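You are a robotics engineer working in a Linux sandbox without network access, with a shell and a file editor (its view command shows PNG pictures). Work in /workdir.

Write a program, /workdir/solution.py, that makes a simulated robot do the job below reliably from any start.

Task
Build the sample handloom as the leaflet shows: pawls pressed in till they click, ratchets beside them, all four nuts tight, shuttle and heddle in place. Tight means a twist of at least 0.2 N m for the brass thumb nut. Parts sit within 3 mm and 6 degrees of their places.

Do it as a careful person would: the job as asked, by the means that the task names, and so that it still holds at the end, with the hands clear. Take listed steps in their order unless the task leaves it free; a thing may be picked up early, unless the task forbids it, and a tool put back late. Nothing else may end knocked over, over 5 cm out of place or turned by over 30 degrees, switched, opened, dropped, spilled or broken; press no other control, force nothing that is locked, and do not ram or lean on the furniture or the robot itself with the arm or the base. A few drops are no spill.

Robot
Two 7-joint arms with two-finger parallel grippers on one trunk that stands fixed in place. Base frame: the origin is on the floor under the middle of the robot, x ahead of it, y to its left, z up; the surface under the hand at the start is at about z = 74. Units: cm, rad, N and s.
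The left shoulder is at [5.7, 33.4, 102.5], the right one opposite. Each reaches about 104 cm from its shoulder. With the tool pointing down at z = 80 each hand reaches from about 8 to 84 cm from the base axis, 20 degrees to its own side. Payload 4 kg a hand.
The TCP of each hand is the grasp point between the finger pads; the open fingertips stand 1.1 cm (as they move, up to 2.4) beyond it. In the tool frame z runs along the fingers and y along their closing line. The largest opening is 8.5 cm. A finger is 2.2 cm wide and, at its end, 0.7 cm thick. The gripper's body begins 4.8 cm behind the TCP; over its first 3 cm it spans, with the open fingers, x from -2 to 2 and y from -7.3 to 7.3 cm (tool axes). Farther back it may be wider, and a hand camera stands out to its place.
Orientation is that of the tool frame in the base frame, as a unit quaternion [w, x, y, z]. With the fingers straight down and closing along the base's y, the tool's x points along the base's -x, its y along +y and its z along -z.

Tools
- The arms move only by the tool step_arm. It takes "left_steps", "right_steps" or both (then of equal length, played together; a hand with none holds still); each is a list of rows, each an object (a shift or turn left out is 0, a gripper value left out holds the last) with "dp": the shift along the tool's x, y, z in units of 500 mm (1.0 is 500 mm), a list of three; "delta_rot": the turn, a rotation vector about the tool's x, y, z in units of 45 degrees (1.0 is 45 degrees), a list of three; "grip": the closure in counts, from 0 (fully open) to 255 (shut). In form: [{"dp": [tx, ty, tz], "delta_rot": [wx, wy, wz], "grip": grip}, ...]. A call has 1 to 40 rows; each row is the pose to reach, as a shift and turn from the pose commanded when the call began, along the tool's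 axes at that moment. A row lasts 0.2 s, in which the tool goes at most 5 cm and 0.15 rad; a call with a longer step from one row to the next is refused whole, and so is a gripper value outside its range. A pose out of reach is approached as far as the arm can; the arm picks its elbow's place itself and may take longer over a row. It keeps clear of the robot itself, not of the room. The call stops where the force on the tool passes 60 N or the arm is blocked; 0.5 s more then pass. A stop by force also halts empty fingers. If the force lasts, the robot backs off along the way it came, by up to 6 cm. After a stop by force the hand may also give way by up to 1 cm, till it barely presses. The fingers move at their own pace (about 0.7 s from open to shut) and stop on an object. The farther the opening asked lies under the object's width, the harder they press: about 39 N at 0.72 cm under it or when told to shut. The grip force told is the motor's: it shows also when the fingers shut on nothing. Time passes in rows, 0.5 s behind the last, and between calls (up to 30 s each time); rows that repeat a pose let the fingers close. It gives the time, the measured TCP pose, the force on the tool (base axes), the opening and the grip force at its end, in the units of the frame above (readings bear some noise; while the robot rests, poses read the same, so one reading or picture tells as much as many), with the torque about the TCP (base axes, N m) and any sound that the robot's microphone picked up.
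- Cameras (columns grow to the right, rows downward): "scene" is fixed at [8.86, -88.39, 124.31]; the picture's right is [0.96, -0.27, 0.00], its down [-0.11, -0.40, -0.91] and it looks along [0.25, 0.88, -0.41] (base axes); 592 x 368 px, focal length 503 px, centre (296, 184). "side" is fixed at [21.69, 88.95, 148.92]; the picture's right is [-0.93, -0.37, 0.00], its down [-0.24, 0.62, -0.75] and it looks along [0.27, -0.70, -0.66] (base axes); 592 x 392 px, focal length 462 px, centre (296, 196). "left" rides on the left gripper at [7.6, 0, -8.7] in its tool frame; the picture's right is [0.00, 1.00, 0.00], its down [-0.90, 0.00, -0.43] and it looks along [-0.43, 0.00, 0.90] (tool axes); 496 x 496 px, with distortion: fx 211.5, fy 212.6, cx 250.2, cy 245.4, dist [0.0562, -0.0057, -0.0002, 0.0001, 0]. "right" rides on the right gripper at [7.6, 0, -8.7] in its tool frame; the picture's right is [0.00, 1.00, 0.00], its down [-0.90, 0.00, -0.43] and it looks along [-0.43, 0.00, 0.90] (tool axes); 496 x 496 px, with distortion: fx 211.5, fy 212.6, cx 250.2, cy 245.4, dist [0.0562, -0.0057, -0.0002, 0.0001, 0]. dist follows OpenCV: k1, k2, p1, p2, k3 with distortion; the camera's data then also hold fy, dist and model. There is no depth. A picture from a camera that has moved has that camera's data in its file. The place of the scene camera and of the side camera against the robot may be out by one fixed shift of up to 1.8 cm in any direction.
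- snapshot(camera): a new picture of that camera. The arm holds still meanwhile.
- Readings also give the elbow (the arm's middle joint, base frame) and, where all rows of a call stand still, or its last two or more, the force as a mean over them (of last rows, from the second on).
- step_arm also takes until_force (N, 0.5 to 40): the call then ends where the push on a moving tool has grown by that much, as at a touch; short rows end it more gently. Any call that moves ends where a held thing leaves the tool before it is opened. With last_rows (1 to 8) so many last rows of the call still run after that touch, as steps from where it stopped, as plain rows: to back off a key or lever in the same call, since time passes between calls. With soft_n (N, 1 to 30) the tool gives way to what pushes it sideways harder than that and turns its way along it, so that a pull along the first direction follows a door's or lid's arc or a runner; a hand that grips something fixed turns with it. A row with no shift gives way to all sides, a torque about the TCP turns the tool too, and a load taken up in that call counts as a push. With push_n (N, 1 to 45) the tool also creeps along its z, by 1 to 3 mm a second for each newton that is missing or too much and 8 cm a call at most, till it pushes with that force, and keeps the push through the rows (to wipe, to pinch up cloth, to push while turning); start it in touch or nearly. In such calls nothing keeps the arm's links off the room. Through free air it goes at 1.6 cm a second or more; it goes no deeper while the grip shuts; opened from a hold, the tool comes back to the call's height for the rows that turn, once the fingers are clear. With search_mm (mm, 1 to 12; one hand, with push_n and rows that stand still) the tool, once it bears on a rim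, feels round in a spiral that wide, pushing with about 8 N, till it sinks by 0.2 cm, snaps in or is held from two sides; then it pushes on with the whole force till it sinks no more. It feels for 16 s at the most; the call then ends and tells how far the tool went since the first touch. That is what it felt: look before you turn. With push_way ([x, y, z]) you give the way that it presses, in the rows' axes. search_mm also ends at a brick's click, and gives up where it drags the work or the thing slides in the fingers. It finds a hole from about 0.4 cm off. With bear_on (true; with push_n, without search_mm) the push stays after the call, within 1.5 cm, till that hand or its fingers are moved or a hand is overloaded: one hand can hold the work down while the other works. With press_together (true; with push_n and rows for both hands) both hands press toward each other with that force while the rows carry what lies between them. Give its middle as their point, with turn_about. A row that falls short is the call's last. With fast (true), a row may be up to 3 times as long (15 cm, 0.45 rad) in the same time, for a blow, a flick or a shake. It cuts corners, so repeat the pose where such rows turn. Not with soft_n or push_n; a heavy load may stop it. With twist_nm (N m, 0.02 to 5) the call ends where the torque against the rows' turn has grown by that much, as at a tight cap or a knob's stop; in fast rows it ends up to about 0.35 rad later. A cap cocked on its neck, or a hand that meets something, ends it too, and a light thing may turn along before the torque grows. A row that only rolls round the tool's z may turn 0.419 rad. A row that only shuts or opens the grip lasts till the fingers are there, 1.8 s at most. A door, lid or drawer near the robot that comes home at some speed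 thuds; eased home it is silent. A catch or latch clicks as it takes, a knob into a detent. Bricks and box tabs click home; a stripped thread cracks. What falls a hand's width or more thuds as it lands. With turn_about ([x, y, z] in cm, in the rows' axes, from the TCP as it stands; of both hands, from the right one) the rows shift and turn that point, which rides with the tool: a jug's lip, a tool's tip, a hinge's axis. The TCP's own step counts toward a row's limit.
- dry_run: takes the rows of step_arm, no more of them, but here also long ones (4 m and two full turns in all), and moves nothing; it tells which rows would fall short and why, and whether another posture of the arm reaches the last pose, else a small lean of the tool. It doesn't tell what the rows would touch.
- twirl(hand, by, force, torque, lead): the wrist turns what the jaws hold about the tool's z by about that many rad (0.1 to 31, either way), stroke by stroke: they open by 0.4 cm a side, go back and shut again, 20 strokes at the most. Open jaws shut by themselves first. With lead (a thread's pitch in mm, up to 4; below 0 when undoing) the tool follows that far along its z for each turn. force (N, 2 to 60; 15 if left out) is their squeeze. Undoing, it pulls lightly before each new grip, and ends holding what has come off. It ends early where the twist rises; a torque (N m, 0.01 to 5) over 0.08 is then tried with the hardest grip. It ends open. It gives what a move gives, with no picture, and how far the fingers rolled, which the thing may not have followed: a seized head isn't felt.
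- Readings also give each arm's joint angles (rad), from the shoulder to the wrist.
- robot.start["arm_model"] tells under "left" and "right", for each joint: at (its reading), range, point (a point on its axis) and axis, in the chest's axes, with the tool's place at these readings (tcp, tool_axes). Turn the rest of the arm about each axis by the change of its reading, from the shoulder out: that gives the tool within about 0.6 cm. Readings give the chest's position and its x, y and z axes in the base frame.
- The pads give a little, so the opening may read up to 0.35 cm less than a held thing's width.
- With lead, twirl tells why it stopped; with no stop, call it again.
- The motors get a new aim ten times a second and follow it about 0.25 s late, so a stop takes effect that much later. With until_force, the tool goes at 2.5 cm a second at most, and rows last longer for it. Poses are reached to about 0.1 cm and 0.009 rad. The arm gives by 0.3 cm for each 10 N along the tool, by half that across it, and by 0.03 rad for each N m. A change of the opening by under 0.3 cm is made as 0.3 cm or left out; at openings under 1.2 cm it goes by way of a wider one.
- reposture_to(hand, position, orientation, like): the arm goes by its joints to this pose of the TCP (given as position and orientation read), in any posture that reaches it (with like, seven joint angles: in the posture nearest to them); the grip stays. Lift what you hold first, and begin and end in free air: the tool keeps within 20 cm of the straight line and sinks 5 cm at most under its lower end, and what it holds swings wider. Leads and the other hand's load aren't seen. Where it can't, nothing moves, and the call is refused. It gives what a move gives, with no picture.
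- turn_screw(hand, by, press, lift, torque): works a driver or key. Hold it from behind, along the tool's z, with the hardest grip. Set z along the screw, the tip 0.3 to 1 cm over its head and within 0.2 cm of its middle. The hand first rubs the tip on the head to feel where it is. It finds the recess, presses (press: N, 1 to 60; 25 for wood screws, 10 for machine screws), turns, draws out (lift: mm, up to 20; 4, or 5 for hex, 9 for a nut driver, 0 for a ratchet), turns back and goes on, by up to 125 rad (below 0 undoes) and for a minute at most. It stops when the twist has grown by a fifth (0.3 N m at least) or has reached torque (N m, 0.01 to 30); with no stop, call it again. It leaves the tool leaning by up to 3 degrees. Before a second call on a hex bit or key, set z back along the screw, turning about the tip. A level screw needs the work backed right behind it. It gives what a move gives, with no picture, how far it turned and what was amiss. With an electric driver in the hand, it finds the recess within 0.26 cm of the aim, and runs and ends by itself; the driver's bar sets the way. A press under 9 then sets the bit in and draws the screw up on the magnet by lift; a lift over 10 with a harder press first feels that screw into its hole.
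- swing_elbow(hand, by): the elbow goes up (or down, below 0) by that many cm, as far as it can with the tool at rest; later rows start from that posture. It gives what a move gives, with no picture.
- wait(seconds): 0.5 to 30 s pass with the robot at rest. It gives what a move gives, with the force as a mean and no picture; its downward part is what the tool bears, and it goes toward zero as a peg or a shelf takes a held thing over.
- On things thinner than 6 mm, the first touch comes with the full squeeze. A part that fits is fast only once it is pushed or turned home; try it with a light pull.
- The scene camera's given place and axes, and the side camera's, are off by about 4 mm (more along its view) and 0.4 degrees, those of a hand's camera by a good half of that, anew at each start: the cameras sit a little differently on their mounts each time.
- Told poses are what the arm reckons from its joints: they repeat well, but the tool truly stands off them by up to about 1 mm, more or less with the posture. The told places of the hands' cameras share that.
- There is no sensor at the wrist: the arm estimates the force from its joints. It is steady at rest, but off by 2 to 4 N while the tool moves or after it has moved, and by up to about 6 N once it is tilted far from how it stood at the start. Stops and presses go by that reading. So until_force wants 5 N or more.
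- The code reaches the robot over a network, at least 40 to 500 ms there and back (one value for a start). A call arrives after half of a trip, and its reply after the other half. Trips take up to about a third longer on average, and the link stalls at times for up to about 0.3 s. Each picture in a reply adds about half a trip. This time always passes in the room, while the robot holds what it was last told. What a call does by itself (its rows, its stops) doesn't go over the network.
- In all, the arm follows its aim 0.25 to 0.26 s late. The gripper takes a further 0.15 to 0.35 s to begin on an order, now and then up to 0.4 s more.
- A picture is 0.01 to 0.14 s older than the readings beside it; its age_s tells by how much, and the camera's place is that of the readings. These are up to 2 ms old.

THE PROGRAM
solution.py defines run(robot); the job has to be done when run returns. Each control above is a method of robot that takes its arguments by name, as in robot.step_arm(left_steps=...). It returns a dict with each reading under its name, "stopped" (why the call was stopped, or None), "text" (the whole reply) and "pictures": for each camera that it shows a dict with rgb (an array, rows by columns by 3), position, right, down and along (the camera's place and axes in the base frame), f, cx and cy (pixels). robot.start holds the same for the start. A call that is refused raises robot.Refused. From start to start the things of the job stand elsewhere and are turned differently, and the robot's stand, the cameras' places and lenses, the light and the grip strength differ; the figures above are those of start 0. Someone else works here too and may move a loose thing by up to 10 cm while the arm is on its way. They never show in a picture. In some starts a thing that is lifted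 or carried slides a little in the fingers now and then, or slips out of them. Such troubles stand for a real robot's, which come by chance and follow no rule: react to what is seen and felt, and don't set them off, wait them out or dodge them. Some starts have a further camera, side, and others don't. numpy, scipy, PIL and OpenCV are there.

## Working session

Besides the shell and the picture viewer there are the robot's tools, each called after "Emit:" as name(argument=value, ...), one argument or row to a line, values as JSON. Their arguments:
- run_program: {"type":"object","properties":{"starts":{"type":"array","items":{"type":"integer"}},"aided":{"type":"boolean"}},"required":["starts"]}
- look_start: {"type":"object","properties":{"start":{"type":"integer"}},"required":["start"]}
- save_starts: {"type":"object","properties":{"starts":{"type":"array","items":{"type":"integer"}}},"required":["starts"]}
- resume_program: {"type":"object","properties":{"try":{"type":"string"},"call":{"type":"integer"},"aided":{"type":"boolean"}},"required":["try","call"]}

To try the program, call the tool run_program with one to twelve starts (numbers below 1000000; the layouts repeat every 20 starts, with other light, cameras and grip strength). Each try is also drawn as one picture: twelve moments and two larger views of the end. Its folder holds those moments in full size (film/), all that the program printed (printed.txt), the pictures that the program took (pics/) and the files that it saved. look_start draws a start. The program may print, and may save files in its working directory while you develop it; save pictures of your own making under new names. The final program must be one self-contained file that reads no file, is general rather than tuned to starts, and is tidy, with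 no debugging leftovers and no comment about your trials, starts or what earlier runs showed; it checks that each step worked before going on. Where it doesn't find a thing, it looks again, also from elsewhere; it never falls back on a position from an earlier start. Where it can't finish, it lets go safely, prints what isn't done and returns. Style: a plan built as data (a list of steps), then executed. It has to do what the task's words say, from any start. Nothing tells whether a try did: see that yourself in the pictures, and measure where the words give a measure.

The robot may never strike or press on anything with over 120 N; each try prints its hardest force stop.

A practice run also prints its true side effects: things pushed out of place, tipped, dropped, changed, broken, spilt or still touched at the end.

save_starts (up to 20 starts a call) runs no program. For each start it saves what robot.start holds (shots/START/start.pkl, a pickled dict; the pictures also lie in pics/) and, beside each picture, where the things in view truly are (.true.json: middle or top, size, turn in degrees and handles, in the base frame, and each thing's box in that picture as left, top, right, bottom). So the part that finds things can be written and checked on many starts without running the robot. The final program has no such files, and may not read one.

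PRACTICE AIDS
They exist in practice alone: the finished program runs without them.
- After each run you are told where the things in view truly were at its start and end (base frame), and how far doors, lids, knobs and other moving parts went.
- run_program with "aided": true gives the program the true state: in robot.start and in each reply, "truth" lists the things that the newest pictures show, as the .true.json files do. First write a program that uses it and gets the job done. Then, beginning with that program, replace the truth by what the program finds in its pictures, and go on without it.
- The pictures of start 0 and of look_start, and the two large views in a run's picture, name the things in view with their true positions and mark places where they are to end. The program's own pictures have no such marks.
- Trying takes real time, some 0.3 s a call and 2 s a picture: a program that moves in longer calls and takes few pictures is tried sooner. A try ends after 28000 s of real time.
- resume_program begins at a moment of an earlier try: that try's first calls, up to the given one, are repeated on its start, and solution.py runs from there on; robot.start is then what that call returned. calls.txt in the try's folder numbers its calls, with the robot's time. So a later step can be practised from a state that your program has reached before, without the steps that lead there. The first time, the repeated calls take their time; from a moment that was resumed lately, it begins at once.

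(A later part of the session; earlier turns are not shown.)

```bash
cd /workdir && cat src/a_geom.py src/b_kit.py
```

```text
"""Builds the sample handloom from its kit with two arms and their hand cameras.

Lengths are in cm, angles in degrees unless named otherwise; a pose is a 4 x 4 matrix.
"""
import copy
import functools
import itertools
from dataclasses import dataclass, field

import cv2
import numpy as np
from scipy import ndimage
from scipy.spatial.transform import Rotation

# ---------------------------------------------------------------- poses and solids

X, Y, Z = np.eye(3)
norm = np.linalg.norm
inv = np.linalg.inv


def unit(v):
    return v / np.maximum(norm(v, axis=-1, keepdims=True), 1e-9)


def shift(*xyz):
    T = np.eye(4)
    T[:3, 3] = np.ravel(xyz)
    return T


def spin(rotvec):
    T = np.eye(4)
    T[:3, :3] = cv2.Rodrigues(np.asarray(rotvec, float))[0]
    return T


def turn(axis, degrees):
    return spin(np.radians(degrees) * np.asarray(axis, float))


def frame(origin, y, z):
    """The pose with this origin and z axis whose y axis is nearest to y."""
    T = shift(origin)
    z = unit(np.asarray(z, float))
    x = unit(np.cross(y, z))
    T[:3, :3] = np.column_stack([x, np.cross(z, x), z])
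    return T


def apply(T, points):
    return np.asarray(points) @ T[:3, :3].T + T[:3, 3]


def rotvec_between(A, B):
    """The turn from A to B about A's axes, in rad."""
    return Rotation.from_matrix(A[:3, :3].T @ B[:3, :3]).as_rotvec()


def gap(A, B):
    """Distance and angle between two poses."""
    return norm(A[:3, 3] - B[:3, 3]), np.degrees(norm(rotvec_between(A, B)))


def blend(A, B, share):
    T = A @ spin(share * rotvec_between(A, B))
    T[:3, 3] = A[:3, 3] + share * (B[:3, 3] - A[:3, 3])
    return T


def nudged(T, twist):
    """T turned about its own origin (rad) and shifted, both along the room's axes."""
    out = spin(twist[:3]) @ T
    out[:3, 3] = T[:3, 3] + twist[3:]
    return out


def at_height(T, z):
    return shift(0, 0, z - T[2, 3]) @ T


def tilt_of(axis):
    return np.degrees(np.arccos(np.clip(axis[2], -1, 1)))


class Solids:
    """A union of boxes and of rods (cylinders along their own z)."""

    def __init__(self, poses=(), halves=(), is_rod=()):
        self.poses = np.asarray(poses, float).reshape(-1, 4, 4)
        self.halves = np.asarray(halves, float).reshape(-1, 3)
        self.is_rod = np.asarray(is_rod, bool)

    def __len__(self):
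        return len(self.halves)

    def __add__(self, other):
        return Solids(np.concatenate([self.poses, other.poses]), np.concatenate([self.halves, other.halves]),
                      np.concatenate([self.is_rod, other.is_rod]))

    def __getitem__(self, keep):
        return Solids(self.poses[keep], self.halves[keep], self.is_rod[keep])

    def moved(self, T):
        return Solids(T @ self.poses, self.halves, self.is_rod)

    def local(self, points):
        return (points[None] - self.poses[:, None, :3, 3]) @ self.poses[:, :3, :3]

    def distances(self, points):
        """Signed distance from each solid (rows) to each point (columns)."""
        p = np.abs(self.local(np.atleast_2d(points)))
        q = p - self.halves[:, None]
        rod = self.is_rod
        q[rod, :, 0] = np.hypot(p[rod, :, 0], p[rod, :, 1]) - self.halves[rod, :1]
        q[rod, :, 1] = -1e3
        return np.sqrt((np.maximum(q, 0) ** 2).sum(2)) + np.minimum(q.max(2), 0)

    def distance(self, points):
        return self.distances(points).min(0, initial=1e3)

    def near(self, point, radius):
        return self[self.distances(point)[:, 0] < radius]

    def room(self, points, extra=0.0, enough=2.5):
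        """The least distance from the points to a solid, less their extra; larger ones count as enough."""
        low, high = points.min(0), points.max(0)
        reach = np.einsum("nij,nj->ni", np.abs(self.poses[:, :3, :3]), self.halves) + enough + np.max(extra)
        centres = self.poses[:, :3, 3]
        close = ((centres + reach > low) & (centres - reach < high)).all(1)
        if not close.any():
            return enough
        inside = ((points > (centres - reach)[close].min(0)) & (points < (centres + reach)[close].max(0))).all(1)
        return (self[close].distance(points[inside]) - (extra + np.zeros(len(points)))[inside]).min(initial=enough)

    def hides(self, points, eye, slack=0.03):
        """Which points a solid hides from the eye."""
        o = self.local(points)
        d = self.local(eye[None]) - o
        d[np.abs(d) < 1e-9] = 1e-9
        half = self.halves[:, None] - slack
        a, b = (-half - o) / d, (half - o) / d
        enter, leave = np.minimum(a, b).max(2), np.maximum(a, b).min(2)
        rod = self.is_rod
        o, d = o[rod, :, :2], d[rod, :, :2]
        dd = (d * d).sum(2)
        mid = -(o * d).sum(2) / dd
        chord = mid ** 2 - ((o * o).sum(2) - half[rod, :, 0] ** 2) / dd
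        chord = np.sign(chord) * np.sqrt(np.abs(chord))
        enter[rod], leave[rod] = np.maximum(enter[rod], mid - chord), np.minimum(leave[rod], mid + chord)
        return (np.maximum(enter, 0) < np.minimum(leave, 1)).any(0)

    def skin(self, step):
        """Points on the outside, about a step apart."""
        out = []
        for T, half, rod in zip(self.poses, self.halves, self.is_rod):
            axes = [np.linspace(-h, h, int(np.ceil(2 * h / step)) + 1) for h in half]
            p = np.stack(np.meshgrid(*axes), -1).reshape(-1, 3)
            p = p[(np.abs(p) > half - 1e-6).any(1)]
            if rod:
                p[:, :2] = unit(p[:, :2]) * np.abs(p[:, :2]).max(1, keepdims=True)
            out.append(apply(T, p))
        out = np.concatenate(out)
        return out[self.distance(out) > -0.05]


def union(items):
    return sum(items, Solids())


def span(extent):
    return np.array([-extent, extent] if np.isscalar(extent) else sorted(extent), float)


def box(x, y, z):
    """A box from its extents, each a pair of limits or a half width."""
    limits = np.array([span(x), span(y), span(z)])
    return Solids(shift(limits.mean(1)), np.diff(limits)[:, 0] / 2, [False])


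def rod(axis, extent, radius, through=(0, 0, 0)):
    low, high = span(extent)
    T = frame(np.add(through, axis * (low + high) / 2), np.roll(axis, -1), axis)
    return Solids(T, [radius, radius, (high - low) / 2], [True])


def bar(a, b, half_x, half_y):
    """A box from point a to point b, both in a plane of constant x."""
    a, b = np.array(a, float), np.array(b, float)
    return Solids(frame((a + b) / 2, np.cross(b - a, X), b - a), [half_x, half_y, norm(b - a) / 2], [False])


def circle(T, radius, step):
    angle = np.linspace(0, 2 * np.pi, max(12, int(2 * np.pi * radius / step)), endpoint=False)
    c, s, o = np.cos(angle), np.sin(angle), np.zeros_like(angle)
    return apply(T, radius * np.c_[c, s, o]), np.c_[-s, c, o] @ T[:3, :3].T


class Shape:
    """A rigid thing: its solids, the round holes in its faces, and points on its edges."""

    def __init__(self, solids, holes=(), step=0.35):
        self.solids, self.step = solids, step
        self.skin = solids.skin(0.6)
        self.size = norm(self.skin, axis=1).max()
        found = [self._edges_of(i) for i in range(len(solids))]
        found += [circle(shift(centre), radius, 0.2) for centre, radius in holes]
        self.points, self.tangents = (np.concatenate(column) for column in zip(*found))
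        self.holes = np.array([centre for centre, _ in holes]).reshape(-1, 3)

    @staticmethod
    def joined(members):
        """One shape from several, each given with its pose."""
        whole = copy.copy(members[0][0])
        whole.solids = union(shape.solids.moved(T) for shape, T in members)
        whole.points = np.concatenate([apply(T, shape.points) for shape, T in members])
        whole.tangents = np.concatenate([shape.tangents @ T[:3, :3].T for shape, T in members])
        return whole

    def _edges_of(self, i):
        T, half = self.solids.poses[i], self.solids.halves[i]
        if self.solids.is_rod[i]:
            ends = [circle(T @ shift(0, 0, side * half[2]), half[0], self.step) for side in (-1, 1)]
            return [np.concatenate(column) for column in zip(*ends)]
        points, tangents = [], []
        for a, sb, sc in itertools.product(range(3), (-1, 1), (-1, 1)):
            b, c = (a + 1) % 3, (a + 2) % 3
            count = max(1, round(2 * half[a] / self.step))
            p = np.zeros((count, 3))
            p[:, a] = half[a] * ((2 * np.arange(count) + 1) / count - 1)
            p[:, b], p[:, c] = sb * half[b], sc * half[c]
            p = apply(T, p)
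            filled = sum(self.solids.distance(p + 0.01 * (u * T[:3, b] + v * T[:3, c])) < 0
                         for u, v in itertools.product((-1, 1), repeat=2))
            p = p[filled % 2 == 1]
            points.append(p)
            tangents.append(np.tile(T[:3, a], (len(p), 1)))
        return np.concatenate(points), np.concatenate(tangents)

    def outline(self, eye):
        """Edge points and their tangents that show from the eye, in the shape's frame."""
        points, tangents = [self.points], [self.tangents]
        rods = self.solids[self.solids.is_rod]
        for T, (radius, _, half), e in zip(rods.poses, rods.halves, rods.local(eye[None])[:, 0]):
            count = max(1, round(2 * half / self.step))
            z = half * ((2 * np.arange(count) + 1) / count - 1)
            spread = np.arccos(min(1, radius / max(norm(e[:2]), 1e-6)))
            for angle in np.arctan2(e[1], e[0]) + np.array([-spread, spread]):
                points.append(apply(T, np.outer(z, Z) + radius * np.array([np.cos(angle), np.sin(angle), 0])))
                tangents.append(np.tile(T[:3, 2], (count, 1)))
        points, tangents = np.concatenate(points), np.concatenate(tangents)
        shows = ~self.solids.hides(points, eye, 0.01)
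        return points[shows], tangents[shows]


# ---------------------------------------------------------------- the kit and the hand

TABLE_Z = 74.0
STUD_X, STUD_Y, STUD_TOP = 7.2, 11.5, 8.2
SOCKET_X, SOCKET_Y = 7.06, -14.15
AXLE_X, SHUTTLE_X = 10.0, -3.8
BASE_THICK, BOARD_THICK = 1.6, 0.8
BASE_Z = TABLE_Z + BOARD_THICK + BASE_THICK
SIDES = (-1, 1)


def make_base():
    z = (-BASE_THICK, 0)
    socket = (SOCKET_Y - 0.63, SOCKET_Y + 0.63)
    solids = box(12.5, (8.5, 13.2), z) + box(12.5, (-8.5, socket[1]), z) + box(12.5, (socket[0], -15.65), z)
    solids += box(SOCKET_X - 0.63, socket, z)
    for s in SIDES:
        solids += box((7 * s, 12.5 * s), 8.5, z) + box(((SOCKET_X + 0.63) * s, 12.5 * s), socket, z)
        solids += union(rod(Z, (0, STUD_TOP), 0.3, (s * STUD_X, t * STUD_Y, 0)) for t in SIDES)
    return Shape(solids, step=0.6)


def make_cheek():
    solids = box(12.2, 1, (-2.5, 1.0))
    for s in SIDES:
        for x0, x1, top in ((1.25, 2.35, 2.5), (2.35, 5.27, 1.9), (5.27, 9.37, 2.5), (9.37, 10.63, 1.65), (10.63, 12.2, 2.5)):
            solids += box((s * x0, s * x1), 1, (1.0, top))
        solids += box(1.25, (0.57 * s, s), (1.0, 2.5))
    return Shape(solids, [((s * STUD_X, 0, 2.5), 0.36) for s in SIDES], step=0.5)


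def make_beam():
    sections = (((13.45, 12.8), 1.08), ((12.8, -13.3), 0.59), (10.4, 1.25), (8.6, 1.53),
                ((-13.3, -14.5), 2.1), ((-14.5, -16.35), 1.42))
    return Shape(union(rod(Y, extent, radius) for extent, radius in sections), step=0.5)


def make_bearing():
    solids = box(2.9, 1, (-0.4, 0.7)) + box((-2.9, 0.3), 1, (-0.7, -0.4)) + box((1.7, 2.9), 1, (-0.7, -0.4))
    return Shape(solids, [((-1.8, 0, 0.7 * s), 0.36) for s in SIDES])


def make_post():
    solids = box(1.15, 0.45, (-2.7, -1.4)) + box(1.8, 1, (-1.4, -0.3)) + box(1.8, (0.55, 1), (-0.3, 2.7))
    return Shape(solids + union(box((0.68 * s, 1.8 * s), (-1, 0.55), (-0.3, 2.7)) for s in SIDES))


def make_heddle():
    solids = union(box(0.6, 11.95, (3.0 * s, 4.4 * s)) + box(0.6, (10.15 * s, 11.95 * s), 3.0) for s in SIDES)
    return Shape(solids, step=0.6)


BASE, CHEEK, BEAM, BEARING, POST, HEDDLE = make_base(), make_cheek(), make_beam(), make_bearing(), make_post(), make_heddle()
PAWL = Shape(box(0.6, 0.6, 3.0))
NUT = Shape(rod(Z, 0.8, 1.3), [((0, 0, 0.8 * s), 0.33) for s in SIDES], step=0.25)
SHUTTLE = Shape(box(1.3, 13.18, 0.22) + box(0.95, 10.0, 0.5), step=0.6)

# The tray that the kit comes on and what stands round it, from the middle of the base's top as it is laid out.
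TABLE = box(90, 120, (-12, TABLE_Z - BASE_Z))
BOARD = box((-20.85, 14.05), (-45.75, 42.25), (TABLE_Z - BASE_Z, -BASE_THICK))
HOLDERS = union(box(half_x, half_y, (-BASE_THICK, top)).moved(shift(x, y, 0)) for x, y, half_x, half_y, top in (
    (10, 33.7, 2.25, 1.2, 0), (10, 39.2, 2.25, 1.2, 0), (-17, -6.8, 1.3, 1.3, 0), (-17, -12.8, 1.3, 1.3, 0),
    (0, 27.2, 7, 0.35, 0), (0, 29.2, 7, 0.35, 0), (-11.3, -35.8, 0.5, 1.75, -0.3), (11.3, -35.8, 0.5, 1.75, -0.3),
    (-16.3, -21.2, 0.5, 1.6, 0.9), (6.7, -21.2, 0.5, 1.6, 0.9), (-16.3, -28.9, 0.5, 1.6, 0.9), (6.7, -28.9, 0.5, 1.6, 0.9)))
LEAFLET = box((0, 16), (-24.5, 18.5), (-2, 31)).moved(shift(15.3, 0, -2.2) @ turn(Y, 29.4))


def finger_tip(opening):
    """How far the fingertips stand beyond the TCP."""
    return np.sqrt(5.75 ** 2 - (opening / 2 - 0.57) ** 2) - 3.3


def pads(opening):
    tip = finger_tip(opening)
    return union(box(1.1, (s * opening / 2, s * (opening / 2 + 0.75)), (tip - 3.8, tip)) for s in SIDES)


def links(opening):
    """The links that carry the pads, in the tool's frame."""
    tip, pad = finger_tip(opening), opening / 2
    knuckle = np.interp(opening, (0, 4, 8.5), (-6.4, -7.3, -8.8))
    out = Solids()
    for s in SIDES:
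        joint = (0, s * (pad + 2.55), tip - 5.1)
        out += bar((0, s * (pad + 0.6), tip - 3.6), joint, 1.4, 0.7)
        out += bar((0, s * (pad + 0.75), tip - 4.1), (0, s * 1.3, -7.8), 1.95, 0.6)
        out += bar(joint, (0, s * 6.1, knuckle), 1.4, 0.7)
    return out


PALM = box(3.0, 3.8, (-6.3, -9)) + box(1.4, 6.7, (-7.5, -9.5)) + rod(Z, (-8, -14), 3.8)
WRIST = (rod(Z, (-14, -34), 4.7) + box((3.5, 10.3), 1.8, (-7.8, -13)) + box((4, 7.5), 4.6, (-14, -18.5))
         + box((-6, -3.5), 2.2, (-8, -13)))
BODY_SKIN = (PALM + WRIST).skin(1.6)


def gripper(opening):
    return pads(opening) + links(opening) + PALM


@functools.lru_cache(None)
def hand_skin(opening):
    """Points on the hand, and the extra room that each wants: none at the pads, most at the wrist."""
    groups = (pads(opening).skin(0.45), 0), (links(opening).skin(0.9), 0.25), (BODY_SKIN, 0.9)
    return np.concatenate([p for p, _ in groups]), np.concatenate([np.full(len(p), extra) for p, extra in groups])
```

```bash
cd /workdir && cat src/c_vision.py
```

```text
# ---------------------------------------------------------------- pictures and edge fitting

class View:
    """One picture with its camera. The mount is the camera's measured error on its bracket."""

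    def __init__(self, picture, mount=None, blockers=Solids()):
        self.rgb = picture["rgb"]
        self.smooth = cv2.GaussianBlur(self.rgb.astype(np.float32), (0, 0), 0.7)
        self.told = frame(picture["position"], picture["down"], picture["along"])
        self.mount = np.eye(4) if mount is None else mount
        self.blockers = blockers
        self.focal = np.array([picture["f"], picture.get("fy", picture["f"])])
        self.centre = np.array([picture["cx"], picture["cy"]]) - 0.5
        self.k1, self.k2 = picture.get("dist", (0, 0))[:2]

    @property
    def pose(self):
        return self.told @ self.mount

    @property
    def eye(self):
        return self.pose[:3, 3]

    def project(self, points):
        T = self.pose
        c = (points - T[:3, 3]) @ T[:3, :3]
        xy = c[..., :2] / np.maximum(c[..., 2:], 0.1)
        r2 = np.minimum((xy ** 2).sum(-1, keepdims=True), 4)
        return xy * (1 + self.k1 * r2 + self.k2 * r2 ** 2) * self.focal + self.centre

    def rays(self, pixels):
        xy = seen = (np.asarray(pixels, float) - self.centre) / self.focal
        for _ in range(6):
            r2 = (xy ** 2).sum(-1, keepdims=True)
            xy = seen / (1 + self.k1 * r2 + self.k2 * r2 ** 2)
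        return unit(np.concatenate([xy, np.ones_like(r2)], -1) @ self.pose[:3, :3].T)

    def on_plane(self, pixels, z):
        rays = self.rays(pixels)
        return self.eye + rays * (z - self.eye[2]) / np.minimum(rays[..., 2:], -1e-3)

    def shows(self, points, others=Solids()):
        """Which points lie in the picture with nothing in front of them."""
        pixels = self.project(points)
        ok = ((pixels > 4) & (pixels < np.array(self.rgb.shape[1::-1]) - 5)).all(-1)
        ok[ok] = ~(self.blockers.hides(points[ok], self.eye, -0.15) | others.hides(points[ok], self.eye, 0.06))
        return ok

    def sample(self, pixels, image=None):
        image = self.smooth if image is None else image
        flat = np.float32(pixels).reshape(-1, 2)
        padded = np.concatenate([flat, np.zeros((-len(flat) % 256 + 256, 2), np.float32)]).reshape(-1, 256, 2)
        values = cv2.remap(image, padded, None, cv2.INTER_LINEAR, borderMode=cv2.BORDER_REPLICATE)
        return values.reshape(-1, *image.shape[2:])[:len(flat)].reshape(pixels.shape[:-1] + image.shape[2:])


@dataclass
class Edges:
    """A shape's edge points in one picture, and the nearest edge of the picture across each."""
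    points: np.ndarray
    pixels: np.ndarray
    slopes: np.ndarray
    misses: np.ndarray
    strengths: np.ndarray


def match_edges(view, shape, T, others, reach):
    points, tangents = shape.outline(apply(inv(T), view.eye))
    points, tangents = apply(T, points), tangents @ T[:3, :3].T
    keep = norm(np.cross(tangents, unit(points - view.eye)), axis=1) > 0.25
    keep[keep] = view.shows(points[keep], others)
    points, tangents = points[keep], tangents[keep]
    pixels = view.project(points)
    along = unit(view.project(points + 0.01 * tangents) - pixels)
    across = along[:, ::-1] * (1, -1)
    slopes = np.stack([((view.project(points + 0.01 * axis) - pixels) * across).sum(1) for axis in (X, Y, Z)], 1) * 100
    offsets = np.arange(-reach - 1.5, reach + 1.6, 0.5)
    line = pixels[:, None] + offsets[:, None] * across[:, None]
    profile = sum(view.sample(line + side * along[:, None]) for side in (-1.2, 0, 1.2)) / 3
    change = norm(profile[:, 2:] - profile[:, :-2], axis=2)
    contrast = change / (20 + profile[:, 1:-1].mean(2))
    peak = (change[:, 1:-1] >= change[:, :-2]) & (change[:, 1:-1] > change[:, 2:])
    merit = peak * np.sqrt(np.minimum(contrast[:, 1:-1], 0.3)) * np.exp(-0.5 * (offsets[2:-2] / reach * 1.3) ** 2)
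    rows, best = np.arange(len(points)), merit.argmax(1) + 1
    a, b, c = (change[rows, best + k] for k in (-1, 0, 1))
    fine = np.clip(0.25 * (a - c) / np.minimum(a - 2 * b + c, -1e-6), -0.25, 0.25)
    strengths = np.clip((contrast[rows, best] - 0.025) / 0.06, 0, 1) * (merit.max(1) > 0)
    return Edges(points, pixels, slopes, offsets[best + 1] + fine, strengths)


def trust(edges, reach):
    return edges.strengths / (1 + (edges.misses / (0.1 * reach ** 2 + 0.3)) ** 2) ** 2


def leeway(turn_deg, shift_cm, T=np.eye(4)):
    """The weight that holds a fit near its first guess, from spreads about and along T's axes."""
    weights = np.zeros((6, 6))
    for at, spread in ((0, np.radians(turn_deg)), (3, shift_cm)):
        weights[at:at + 3, at:at + 3] = T[:3, :3] @ np.diag(np.ones(3) / np.square(spread)) @ T[:3, :3].T
    return weights


FREE = leeway(30, 2)
ON_LEVEL = leeway((0.05, 0.05, 20), (2, 2, 0.05))
EDGE_NOISE = 1.0


@dataclass
class Fit:
    pose: np.ndarray
    support: float
    count: int


def twist_between(A, B):
    return np.r_[A[:3, :3] @ rotvec_between(A, B), B[:3, 3] - A[:3, 3]]


def fit_pose(views, shape, guess, others=Solids(), hold=FREE, reaches=(6, 4, 3, 2, 2), start=None):
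    """Moves the shape from the guess till its edges lie on those of the pictures."""
    T = guess if start is None else start
    for reach in reaches:
        normal, pull = hold.copy(), -hold @ twist_between(guess, T)
        for view in views:
            edges = match_edges(view, shape, T, others, reach)
            rows = np.c_[np.cross(edges.points - T[:3, 3], edges.slopes), edges.slopes]
            weighted = rows.T * trust(edges, reach) / EDGE_NOISE ** 2
            normal += weighted @ rows
            pull += weighted @ edges.misses
        T = nudged(T, np.linalg.solve(normal, pull))
    return rate_pose(views, shape, T, others)


def rate_pose(views, shape, T, others=Solids()):
    """The share of the shape's edge points that lie on edges of the pictures."""
    found = [match_edges(view, shape, T, others, 2) for view in views]
    hits = np.concatenate([edges.strengths * np.exp(-0.5 * (edges.misses / 0.8) ** 2) for edges in found])
    return Fit(T, hits.sum() / (len(hits) + 3), len(hits))


def fit_mount(views, shape, T, others, height_spread):
    """Finds a hand camera's error on its bracket from pictures of one level thing. Returns its pose."""
    first, hold = T, np.zeros((12, 12))
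    hold[:6, :6], hold[6:, 6:] = leeway((0.03, 0.03, 20), (3, 3, height_spread)), leeway(0.15, 0.1)
    mount = views[0].mount
    for reach in (8, 8, 6, 5, 4, 3, 2, 2, 2, 2):
        normal, pull = hold.copy(), -hold @ np.r_[twist_between(first, T), twist_between(np.eye(4), mount)]
        for view in views:
            edges = match_edges(view, shape, T, others, reach)
            axes = view.told[:3, :3]
            rows = np.c_[np.cross(edges.points - T[:3, 3], edges.slopes), edges.slopes,
                         -np.cross(edges.points - view.eye, edges.slopes) @ axes, -edges.slopes @ axes]
            weighted = rows.T * trust(edges, reach) / EDGE_NOISE ** 2
            normal += weighted @ rows
            pull += weighted @ edges.misses
        step = np.linalg.solve(normal, pull)
        T = nudged(T, step[:6])
        mount[:] = nudged(mount, step[6:])
    return T
```

```bash
cd /workdir && cat src/d_arm.py src/f_bench.py
```

```text
# ---------------------------------------------------------------- arms

class Trouble(Exception):
    """A step did not go as meant."""


class Slipped(Trouble):
    """A part has left the fingers before its time."""


DOWN = turn(Y, 180)
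CAMERA = shift(7.574, 0, -8.765) @ turn(Z, 90) @ turn(X, -25.48)
WIDE = 8.5


class Kinematics:
    """One arm's joints, from the model that the robot gives."""

    def __init__(self, model, chest, side):
        self.zero, self.limits = np.array(model["at"]), np.array(model["range"])
        self.points = apply(chest, model["point"])
        self.axes = unit(np.array(model["axis"])) @ chest[:3, :3].T
        self.tool = chest @ frame(model["tcp"], *model["tool_axes"][1:])
        self.side, self.shoulder = side, self.points[1]

    def forward(self, q):
        """The tool's pose and the points and axes of the joints."""
        R, p, points, axes = np.eye(3), np.zeros(3), [], []
        for point, axis, angle in zip(self.points, self.axes, q - self.zero):
            points.append(R @ point + p)
            axes.append(R @ axis)
            R = R @ cv2.Rodrigues(axis * angle)[0]
            p = points[-1] - R @ point
        T = shift(p)
        T[:3, :3] = R
        return T @ self.tool, np.array(points), np.array(axes)

    def solve(self, T, q, rounds=30, elbow=None):
        """The joints nearest to q that reach T, with the third joint held at elbow if that is given."""
        q = np.array(q, float)
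        free = np.ones(7)
        if elbow is not None:
            q[2], free[2] = elbow, 0
        for _ in range(rounds):
            now, points, axes = self.forward(q)
            error = np.r_[now[:3, :3] @ cv2.Rodrigues(now[:3, :3].T @ T[:3, :3])[0][:, 0], (T - now)[:3, 3] / 30]
            if norm(error) < 2e-3:
                return q
            J = np.r_[axes.T, np.cross(axes, now[:3, 3] - points).T / 30] * free
            step = J.T @ np.linalg.solve(J @ J.T + 1e-3 * np.eye(6), error)
            q += step * min(1, 0.6 / norm(step))
            q[3] = max(q[3], 0.1)
        return None

    def margin(self, q):
        """How far the joints are from their limits and from a stretched arm, in rad."""
        return -1 if q is None else min((q - self.limits[:, 0]).min(), (self.limits[:, 1] - q).min(), q[3] - 0.12)

    def posture(self, T, wanted=0.15):
        """Easy joint angles for a tool pose, elbow up and a little out; None if it is out of reach."""
        wrist = apply(T, (0, 0, -30.95)) - self.shoulder
        if not 26 < norm(wrist) < 73.2:
            return None
        bearing = np.arctan2(wrist[1], wrist[0]) * -self.side
        for elbow in (-0.6, -1.1, 0.0, -1.6):
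            q = self.solve(T, (bearing - 0.1, 0.8, elbow, 1.4, 0.4, 1.2, 0.0), elbow=elbow)
            if q is not None:
                q = (q + np.pi) % (2 * np.pi) - np.pi
                if self.margin(q) > wanted:
                    return q
        return None

    def track(self, poses, q):
        """The joints at the end of a path and the least margin on the way."""
        least = 9
        for T in poses:
            q = self.solve(T, q, 10)
            least = min(least, self.margin(q))
            if q is None:
                break
        return q, least


def between(A, B, step_cm, step_deg=7.5):
    """Poses from just after A up to B."""
    distance, angle = gap(A, B)
    count = max(1, int(np.ceil(max(distance / step_cm, angle / step_deg))))
    return [blend(A, B, k / count) for k in range(1, count + 1)]


def lean_of(T):
    """The least turn that takes a tool from straight down to the way it points, as a rotation vector."""
    return unit(np.cross(-Z, T[:3, 2])) * np.radians(tilt_of(-T[:3, 2]))


class Hand:
    """One arm with its gripper and camera, and the latest readings of them."""

    def __init__(self, robot, name):
        self.robot, self.name, self.side = robot, name, 1 if name == "left" else -1
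        start = robot.start
        chest = frame(start["chest position"], *start["chest axes"][1:])
        self.arm = Kinematics(start["arm_model"][name], chest, self.side)
        self.mount = np.eye(4)
        self.offsets = [np.zeros(3)]
        self.read(start)

    def read(self, reply):
        """Takes a reply's readings. The position is brought into line with the camera's told place."""
        w, x, y, z = reply[self.name + "_orientation"]
        self.told = shift(reply[self.name + "_position"]) @ spin(Rotation.from_quat([x, y, z, w]).as_rotvec())
        self.pose = shift(np.median(self.offsets[-12:], axis=0)) @ self.told
        self.joints = np.array(reply[self.name + "_joint angles"])
        self.opening = reply[self.name + "_grip_width"]
        self.force = np.array(reply[self.name + "_wrist_force"])
        self.reply = reply

    def look(self):
        view = View(self.robot.snapshot(camera=self.name)["pictures"][self.name], self.mount)
        self.pose = view.told @ inv(CAMERA)
        self.offsets.append(self.pose[:3, 3] - self.told[:3, 3])
        view.blockers = gripper(self.opening).moved(self.pose)
        return view

    def call(self, control, **arguments):
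        self.read(getattr(self.robot, control)(hand=self.name, **arguments))
        return self.reply

    def play(self, poses, opening=None, **options):
        """Takes the tool through the poses, one a row. Returns why it was stopped, or None."""
        for first in range(0, len(poses), 40):
            rows = [{"dp": list(apply(inv(self.pose), T[:3, 3]) / 50),
                     "delta_rot": list(rotvec_between(self.pose, T) / (np.pi / 4))} for T in poses[first:first + 40]]
            if opening is not None:
                rows[0]["grip"] = int(np.clip(round(255 * (1 - opening / WIDE)), 0, 255))
            self.read(self.robot.step_arm(**{self.name + "_steps": rows}, **options))
            if self.reply["stopped"] or gap(self.pose, poses[first:first + 40][-1])[0] > 0.8:
                return self.reply["stopped"] or "fell short"
        return None

    def move(self, T, step_cm=4.0, **options):
        return self.play(between(self.pose, T, step_cm), **options)

    def stay(self, rows=1, opening=None, **options):
        return self.play([self.pose] * rows, opening, **options)

    def grip(self, opening):
        self.stay(1, opening)

    def press(self, force, rows=5, **options):
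        """Pushes straight down with a force, whichever way the tool points."""
        self.stay(rows, push_n=force, push_way=list(-self.pose[2, :3]), **options)

    def reposture(self, T, joints):
        x, y, z, w = Rotation.from_matrix(T[:3, :3]).as_quat()
        self.call("reposture_to", position=list(T[:3, 3]), orientation=[w, x, y, z], like=list(joints))

    def crossing(self, start, goal, joints):
        """A path round the shoulder to the goal, turning the way that the wrist allows."""
        hub = self.arm.shoulder[:2]
        a, b = (complex(*(T[:2, 3] - hub)) for T in (start, goal))
        sweep = np.angle(b / a)
        change = goal[:3, :3] @ start[:3, :3].T
        yaw = np.arctan2(change[1, 0] - change[0, 1], change[0, 0] + change[1, 1])
        by_joints = -self.side * (joints - self.joints)[[0, 2, 4, 6]] @ (1, -0.7, 0.7, 1)
        yaw += 2 * np.pi * round((by_joints - yaw) / (2 * np.pi))
        lean, final = (spin(lean_of(T)) for T in (start, goal))
        level, aim = inv(lean) @ start, inv(final) @ goal
        rest = (spin(-yaw * Z) @ aim @ inv(level))[:2, 0]
        yaw += np.arctan2(rest[1], rest[0])
        length = np.hypot(abs(abs(b) - abs(a)) + abs(sweep) * max(abs(a), abs(b)), goal[2, 3] - start[2, 3])
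        count = int(max(length / 4, (abs(yaw) + norm(rotvec_between(lean, final))) / 0.13)) + 1
        path = []
        for share in np.arange(1, count + 1) / count:
            T = blend(lean, final, share) @ spin(share * yaw * Z) @ level
            point = (abs(a) + share * (abs(b) - abs(a))) * np.exp(1j * (np.angle(a) + share * sweep))
            T[:3, 3] = hub[0] + point.real, hub[1] + point.imag, start[2, 3] + share * (goal[2, 3] - start[2, 3])
            path.append(T)
        return path


# ---------------------------------------------------------------- the bench and moving over it

@dataclass(eq=False)
class Part:
    kind: object
    pose: np.ndarray

    def solids(self):
        return self.kind.shape.solids.moved(self.pose)


class Bench:
    """What is known to stand on the table, and the two hands that work over it."""

    def __init__(self, robot):
        self.hands = [Hand(robot, "left"), Hand(robot, "right")]
        self.tray = self.base = None
        self.loose, self.built = [], []
        self.working = list(self.hands)

    def fixtures(self):
        if self.tray is None:
            return box((15, 150), 120, (TABLE_Z - 10, TABLE_Z + 12))
        return (TABLE + BOARD + HOLDERS + LEAFLET).moved(self.tray)

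    def loom(self):
        """The base with all that is built on it, as one shape."""
        return Shape.joined([(BASE, np.eye(4))] + [(part.kind.shape, part.pose) for part in self.built])

    def solids(self, *left_out, with_loom=True):
        out = self.fixtures() + union(part.solids() for part in self.loose if part not in left_out)
        if with_loom and self.base is not None:
            out += (BASE.solids + union(part.solids() for part in self.built if part not in left_out)).moved(self.base)
        return out

    def call_on(self, hand):
        """Sends the other hand to its resting place."""
        for other in self.hands:
            if other is not hand and other in self.working:
                self.rest(other)
        self.working = [hand]

    def rest(self, hand):
        self.travel(hand, shift(28, 58 * hand.side, 103) @ turn(Z, 70 * hand.side) @ DOWN)

    def route(self, hand, goal, opening, solids, load):
        """The lowest clear way up, across and down to the goal that the joints can follow."""
        joints = hand.arm.posture(goal, 0.05)
        if joints is None:
            raise Trouble(f"the {hand.name} hand cannot reach that far")
        points, extra = hand_skin(round(max(opening, hand.opening), 1))
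        points, extra = np.r_[points, load], np.r_[extra, np.zeros(len(load))]

        def room(T):
            return solids.room(apply(T, points), extra)

        wanted = min(1.5, max(0.3, room(goal) - 0.1), max(0.3, room(hand.pose) - 0.1))
        clear = None
        for z, draw_in in itertools.product(np.arange(min(goal[2, 3], hand.pose[2, 3]), 114, 2.5), (0, 4, 9)):
            start, end = (self.over(hand, T, z, draw_in) for T in (hand.pose, goal))
            across = hand.crossing(start, end, joints)
            if any(room(T) < wanted for T in across[::-1]):
                continue
            path = between(hand.pose, start, 4) + across + between(end, goal, 4)
            if draw_in and any(room(T) < wanted for T in path):
                continue
            if hand.arm.track(path, hand.joints)[1] > 0.03:
                return path, joints
            clear = z if clear is None else clear
            if z > clear + 6:
                break
        return None, joints

    @staticmethod
    def over(hand, T, z, draw_in):
        """A pose raised to at least z, and drawn in towards the middle of the arm's reach."""
        out = apply(T, (0, 0, -31))[:2] - hand.arm.shoulder[:2]
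        return shift(*(unit(out) * draw_in * np.sign(45 - norm(out))), 0) @ at_height(T, max(z, T[2, 3]))

    def travel(self, hand, goal, opening=None, carrying=None):
        """Takes the tool to the goal. What it carries is a part with its pose in the tool's frame."""
        load = np.zeros((0, 3)) if carrying is None else apply(carrying.pose, carrying.kind.shape.skin)
        for _ in range(3):
            path, joints = self.route(hand, goal, opening or hand.opening, self.solids(), load)
            if path is None:
                self.unwind(hand, goal, joints)
                continue
            stopped = hand.play(path, opening)
            if carrying is not None and hand.opening < carrying.width - 0.5:
                raise Slipped(f"a {carrying.kind.name} slipped out of the {hand.name} hand")
            if not stopped and gap(hand.pose, goal)[1] < 2:
                return
            if "force" in (stopped or ""):
                raise Trouble(f"the {hand.name} arm met something on its way")
            self.unwind(hand, goal, joints)
        raise Trouble(f"the {hand.name} arm finds no way")

    def unwind(self, hand, goal, joints):
        """Goes by the joints, high over the bench, where no straight way suits the wrist."""
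        start, end = (self.over(hand, T, 102, 10) for T in (hand.pose, goal))
        hand.move(self.over(hand, hand.pose, 92, 1))
        hand.move(start)
        like = hand.arm.solve(end, joints)
        try:
            hand.reposture(end, joints if like is None else like)
        except hand.robot.Refused as refusal:
            raise Trouble(f"the {hand.name} arm cannot change its posture") from refusal

    def lookout(self, hand, target, distance, apart_from=(), near=None, solids=None, slant=15):
        """A tool pose whose camera has a clear sight of the target, from another side than the given eyes."""
        solids = self.solids() if solids is None else solids
        near = hand.pose if near is None else near
        now = hand.arm.posture(near, 0)
        points, extra = hand_skin(round(hand.opening, 1))
        sight = CAMERA[:3, :3] @ unit(np.array([0, -0.12, 1]))
        options = []
        for yaw, pitch, roll, farther in itertools.product(range(0, 360, 30), (-35, -18, 0, 18), (-24, 0, 24), (0, 5, 11)):
            T = turn(Z, yaw) @ turn(Y, -pitch) @ turn(X, roll) @ DOWN
            ray = T[:3, :3] @ sight
            T[:3, 3] = target - (distance + farther) * ray - T[:3, :3] @ CAMERA[:3, 3]
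            spread = min([np.degrees(norm(ray - unit(target - eye))) for eye in apart_from] + [32])
            cost = gap(near, T)[1] / 60 + abs(tilt_of(-ray) - slant) / 15 + farther / 6 + (32 - spread) / 6
            options.append((cost, T))
        best = None
        for cost, T in sorted(options, key=lambda option: option[0]):
            if best is not None and cost > best[0]:
                break
            joints = hand.arm.posture(T, 0.25)
            if joints is None or solids.room(apply(T, points), extra) < 1.5:
                continue
            around = target + np.array([(1, 1, 0.7), (1, -1, 0.7), (-1, 1, 0.7), (-1, -1, 0.7)])
            cost += 4 * solids.hides(around, apply(T, CAMERA[:3, 3])).mean()
            cost += 0 if now is None else abs(joints - now).max() / 3
            if best is None or cost < best[0]:
                best = cost, T
        if best is None:
            raise Trouble(f"the {hand.name} hand cannot get a sight of that place")
        return best[1]

    def look_at(self, hand, target, distance, **options):
        self.call_on(hand)
        self.travel(hand, self.lookout(hand, np.asarray(target, float), distance, **options))
        return hand.look()
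```

```bash
cd /workdir && cat dev/e9.py dev/dbg.py dev/fake.py dev/devlib.py dev/mk.sh tab.py
```

```text
class K:
    def __init__(s,sh): s.shape=sh
def run(robot):
    B=Bench(robot);L,R=B.hands;t0=time.time()
    tr={t['name']:t for t in robot.start['truth']};C=np.add(tr['orange stick shuttle']['centre'],(0,35.8,0.2))
    n=[0]
    def snap(v,tag,H): keep(v,f'{tag}{n[0]:02d}',C=C,tool=H.pose,told_tool=H.told);n[0]+=1;return v
    B.call_on(R)
    for x,y in ((42,-12),(58,-12),(54,6),(42,10)):
        B.travel(R,down(x,y,101,-20));snap(R.look(),'over',R)
    B.tray=B.base=shift(C)
    B.loose=[Part(K(HEDDLE),B.tray@shift(0,28.2,2.8)@turn(Z,90))]
    for H,spots in ((R,[(-15,-12),(-10,-28),(-12,-43),(2,-43),(14,-43),(8,-26)]),(L,[(-17,19),(-17,36),(-4,42),(-3,20),(12,22),(16,40),(4,34)])):
        vs=[]
        for k in range(4):
            vs.append(B.look_at(H,C+(0,0,0),30,apart_from=[v.eye for v in vs],near=down(*C[:2],95,H.side*(0,60,120,170)[k]),slant=22))
        T=fit_mount(vs,BASE,B.base,Solids(),0.05);print(H.name,ypr(T),ypr(H.mount),rate_pose(vs,BASE,T).support,np.median(H.offsets,0),np.std(H.offsets[1:],0))
        for v in vs: snap(v,'cal'+H.name[0],H)
        for x,y in spots: snap(B.look_at(H,C+(x,y,-1),28,slant=8),'sur'+H.name[0],H)
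    B.rest(L);print('real',time.time()-t0,'robot',L.reply['time_s'])
import glob as _g, pickle, sys, os, time
for _f in sorted(_g.glob('/workdir/src/[a-y]_*.py')): exec(compile(open(_f).read(),_f,'exec'))
np.set_printoptions(precision=3,suppress=True,linewidth=170)
CAMT=frame([7.6,0,-8.7],[-0.9022,0,-0.4313],[-0.4313,0,0.9022])
def oldview(f,mount=None,opening=8.52):
    pic=pickle.load(open(f+'.pkl','rb'))['pic']; v=View(pic,mount)
    v.blockers=(gripper(opening)).moved(v.told@inv(CAMT)); v.name=f.split('/')[-1]; return v
def draw(view,items,others=Solids(),sc=3,crop=True,size=None,reach=2):
    im=cv2.resize(view.rgb[...,::-1],None,fx=sc,fy=sc,interpolation=cv2.INTER_CUBIC); allp=[]
    for shape,T in items:
        e=match_edges(view,shape,T,others,reach); allp.append(view.project(apply(T,shape.skin)))
        for p,m,s in zip(e.pixels,e.misses,e.strengths):
            c=(0,255,0) if s*np.exp(-0.5*(m/0.8)**2)>0.5 else (255,255,0)
            cv2.circle(im,tuple(np.round(((p+0.5)*sc-0.5)*16).astype(int)),14,c,-1,cv2.LINE_AA,4)
    if crop and allp:
        a=np.concatenate(allp); lo=np.clip(a.min(0)-12,0,480);hi=np.clip(a.max(0)+12,16,496)
        im=im[int(lo[1]*sc):int(hi[1]*sc),int(lo[0]*sc):int(hi[0]*sc)]
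    im=cv2.rotate(im,cv2.ROTATE_180)
    if size:
        k=size/max(im.shape[:2]); im=cv2.resize(im,None,fx=k,fy=k,interpolation=cv2.INTER_AREA if k<1 else cv2.INTER_CUBIC)
    return im
def sheet(name,ims,W=1800):
    rows=[];cur=[]
    for im in ims:
        im=im[:,:W]
        if sum(i.shape[1] for i in cur)+im.shape[1]>W: rows.append(cur);cur=[]
        cur.append(im)
    rows.append(cur);out=[]
    for r in rows:
        h=max(i.shape[0] for i in r); a=np.hstack([cv2.copyMakeBorder(i,0,h-len(i),0,0,0) for i in r]); out.append(a)
    w=max(a.shape[1] for a in out)
    cv2.imwrite('/workdir/v/'+name+'.png',np.vstack([cv2.copyMakeBorder(a,0,0,0,w-a.shape[1],0) for a in out]))
def lines(views,shape,T,others=Solids(),reach=3,minn=8,thr=0.05):
    "per straight model edge: how far it should move (part frame)"
    G={}
    for v in views:
        e=match_edges(v,shape,T,others,reach); P=apply(inv(T),e.points);S=e.slopes@T[:3,:3]
        for p,s,m,w in zip(P,S,e.misses,e.strengths):
            a=np.argmin(abs(s)); 
            if abs(s[a])>0.02*norm(s) or w<0.5 or (shape.solids.is_rod.any() and shape.solids[shape.solids.is_rod].distance(p)[0]<0.01): continue
            k=('xyz'[a],)+tuple(np.round(np.delete(p,a),2)+0.0); G.setdefault(k,[]).append((*np.delete(s,a),m))
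    for k in sorted(G):
        A=np.array(G[k])
        if len(A)<minn: continue
        w=np.ones(len(A))
        for _ in range(10):
            N=(A[:,:2].T*w)@A[:,:2]+np.eye(2)*20;x=np.linalg.solve(N,(A[:,:2].T*w)@A[:,2]);r=A[:,2]-A[:,:2]@x;w=1/(1+(r/0.5)**2)
        if (abs(x)>thr).any(): print(k[0],np.array(k[1:]),'->',(np.array(k[1:])+x).round(2),'n',len(A),'sd',np.sqrt(np.diag(inv(N))).round(2),'r %.2f'%np.median(abs(r)))
def ypr(T): return np.r_[T[:3,3],Rotation.from_matrix(T[:3,:3]).as_euler('ZYX',degrees=True)].round(2)
PIC=dict(f=211.5,fy=212.6,cx=250.2,cy=245.4,dist=(0.0562,-0.0057))
def load(f):
    d=pickle.load(open(f if f.endswith('.pkl') else f+'.pkl','rb')); T=d['told']
    v=View(dict(PIC,rgb=cv2.imdecode(d['rgb'],1),position=T[:3,3],down=T[:3,1],along=T[:3,2]),d['mount'],Solids(*d['blockers'])); v.d=d; return v
def raw(v,sc=1.2,c=None,r=None):
    im=v.rgb[...,::-1]
    if c is not None:
        u=np.round(v.project(np.array(c,float))).astype(int); im=cv2.copyMakeBorder(im,r,r,r,r,0)[u[1]:u[1]+2*r,u[0]:u[0]+2*r]
    return cv2.rotate(cv2.resize(im,None,fx=sc,fy=sc,interpolation=cv2.INTER_CUBIC),cv2.ROTATE_180)
def ortho(view,o,u,v,nu,nv,S=40,g=1):
    a=(np.arange(int(nu*S))+0.5)/S-nu/2;b=nv/2-(np.arange(int(nv*S))+0.5)/S
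    A,B=np.meshgrid(a,b);W=np.array(o,float)+A[...,None]*np.array(u,float)+B[...,None]*np.array(v,float)
    uv=view.project(W).astype(np.float32)
    im=cv2.remap(view.rgb,uv[...,0],uv[...,1],cv2.INTER_CUBIC)[...,::-1].copy()
    ks=[k for k in range(-int(nu/2),int(nu/2)+1) if k%g==0];js=[k for k in range(-int(nv/2),int(nv/2)+1) if k%g==0]
    for k in ks:
        x=int((k+nu/2)*S); cv2.putText(im,str(k),(x-6,12),0,0.35,(0,255,255),1)
        for j in js: y=int((nv/2-j)*S); im[max(y-1,0):y+1,max(x-1,0):x+1]=(0,255,0)
    for j in js: cv2.putText(im,str(j),(2,int((nv/2-j)*S)+4),0,0.35,(0,255,255),1)
    return im
class Fake:
    def __init__(s,k): s.start=pickle.load(open(f'/workdir/shots/{k}/start.pkl','rb'))
import json,glob
class Sim:
    "kinematic stand-in"
    class Refused(Exception): pass
    def __init__(s,k):
        s.start=d=pickle.load(open(f'/workdir/shots/{k}/start.pkl','rb'));s.t=0;s.h={};s.n=dict(rep=0,pic=0,short=0)
        tr={}
        for f in glob.glob(f'/workdir/shots/{k}/pics/*.true.json'):
            for t in json.load(open(f))['things']: tr[(t['name'],tuple(t['centre']))]=t
        d['truth']=list(tr.values())
        for n in ('left','right'):
            H=Hand(s,n);s.h[n]=dict(arm=H.arm,q=H.joints,T=H.arm.forward(H.joints)[0],w=8.5)
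        s.start={**d,**s.reply()}
    def reply(s,stopped=None,**k):
        r=dict(stopped=stopped,text='',time_s=round(s.t,1),**k)
        for n,h in s.h.items():
            x,y,z,w=Rotation.from_matrix(h['T'][:3,:3]).as_quat()
            r.update({n+'_position':list(h['T'][:3,3]),n+'_orientation':[w,x,y,z],n+'_joint angles':list(h['q']),n+'_grip_width':h['w'],n+'_wrist_force':[0,0,0]})
        return r
    def moved(s,n,k): return None
    def gripped(s,n,w): s.h[n]['w']=w
    def step_arm(s,left_steps=None,right_steps=None,**k):
        n='left' if left_steps else 'right';h=s.h[n];T0=P=h['T'];rows=left_steps or right_steps;assert len(rows)<=40;s.t+=0.8
        for r in rows:
            T=T0@shift(np.array(r['dp'])*50)@spin(np.array(r['delta_rot'])*np.pi/4);d,a=gap(P,T);assert d<=5 and a<=8.6,(d,a);P=T
            if 'grip' in r: s.gripped(n,8.5*(1-r['grip']/255))
            q=h['arm'].solve(T,h['q']);s.t+=0.2
            if q is None or (q<h['arm'].limits[:,0]).any() or (q>h['arm'].limits[:,1]).any(): s.n['short']+=1;continue
            h['q'],h['T']=q,T
            st=s.moved(n,k)
            if st: return s.reply(st)
        return s.reply()
    def reposture_to(s,hand,position,orientation,like):
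        h=s.h[hand];w,x,y,z=orientation;T=shift(position)@spin(Rotation.from_quat([x,y,z,w]).as_rotvec());q=h['arm'].solve(T,like);s.t+=10;s.n['rep']+=1
        if q is None: raise s.Refused()
        h['q'],h['T']=q,T;s.moved(hand,{});return s.reply()
    def snapshot(s,camera):
        T=s.h[camera]['T']@CAMERA;s.t+=0.5;s.n['pic']+=1
        return dict(pictures={camera:dict(f=211.5,fy=212.6,cx=250.2,cy=245.4,dist=(0.0562,-0.0057),rgb=np.zeros((496,496,3),np.uint8),position=T[:3,3],down=T[:3,1],along=T[:3,2])})


import pickle, time
np.set_printoptions(precision=2,suppress=True,linewidth=170)
def ypr(T): return np.r_[T[:3,3],Rotation.from_matrix(T[:3,:3]).as_euler('ZYX',degrees=True)].round(2)
def brief(rep):
    skip=('left_','right_','chest','left joints','right joints')
    return ' | '.join(l for l in rep['text'].split('\n') if not l.startswith(skip))
def keep(view,name,**kw):
    pickle.dump(dict(rgb=cv2.imencode('.png',view.rgb)[1],told=view.told,mount=view.mount.copy(),blockers=(view.blockers.poses,view.blockers.halves,view.blockers.is_rod),**kw),open(name+'.pkl','wb'))
def down(x,y,z,yaw=0): return shift(x,y,z)@turn(Z,yaw)@DOWN
#!/bin/bash
# mk.sh experiment.py : library + dev helpers + experiment -> solution.py
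cd /workdir; cat src/[a-y]_*.py dev/devlib.py "$@" > solution.py; python3 -m py_compile solution.py
import json,glob,pickle
for s in range(20):
    d=pickle.load(open(f'shots/{s}/start.pkl','rb'))
    allt={}
    for f in sorted(glob.glob(f'shots/{s}/pics/*.true.json')):
        for t in json.load(open(f))['things']:
            allt[(t['name'],tuple(t['centre']))]=t
    print('== start',s,list(d['pictures']),d['left_position'],d['right_position'],d['chest position'])
    for k in sorted(allt):
        t=allt[k]; print('   ',t['name'],t['centre'],t['yaw'],t['tilt'],t['foot_top_z'],{a:b for a,b in t.items() if a not in('name','centre','yaw','tilt','foot_top_z','box','size')} or '')
```

```bash
cd /workdir && dev/mk.sh dev/e9.py && tail -22 solution.py | head -5
```

```text
    pickle.dump(dict(rgb=cv2.imencode('.png',view.rgb)[1],told=view.told,mount=view.mount.copy(),blockers=(view.blockers.poses,view.blockers.halves,view.blockers.is_rod),**kw),open(name+'.pkl','wb'))
def down(x,y,z,yaw=0): return shift(x,y,z)@turn(Z,yaw)@DOWN
class K:
    def __init__(s,sh): s.shape=sh
def run(robot):
```

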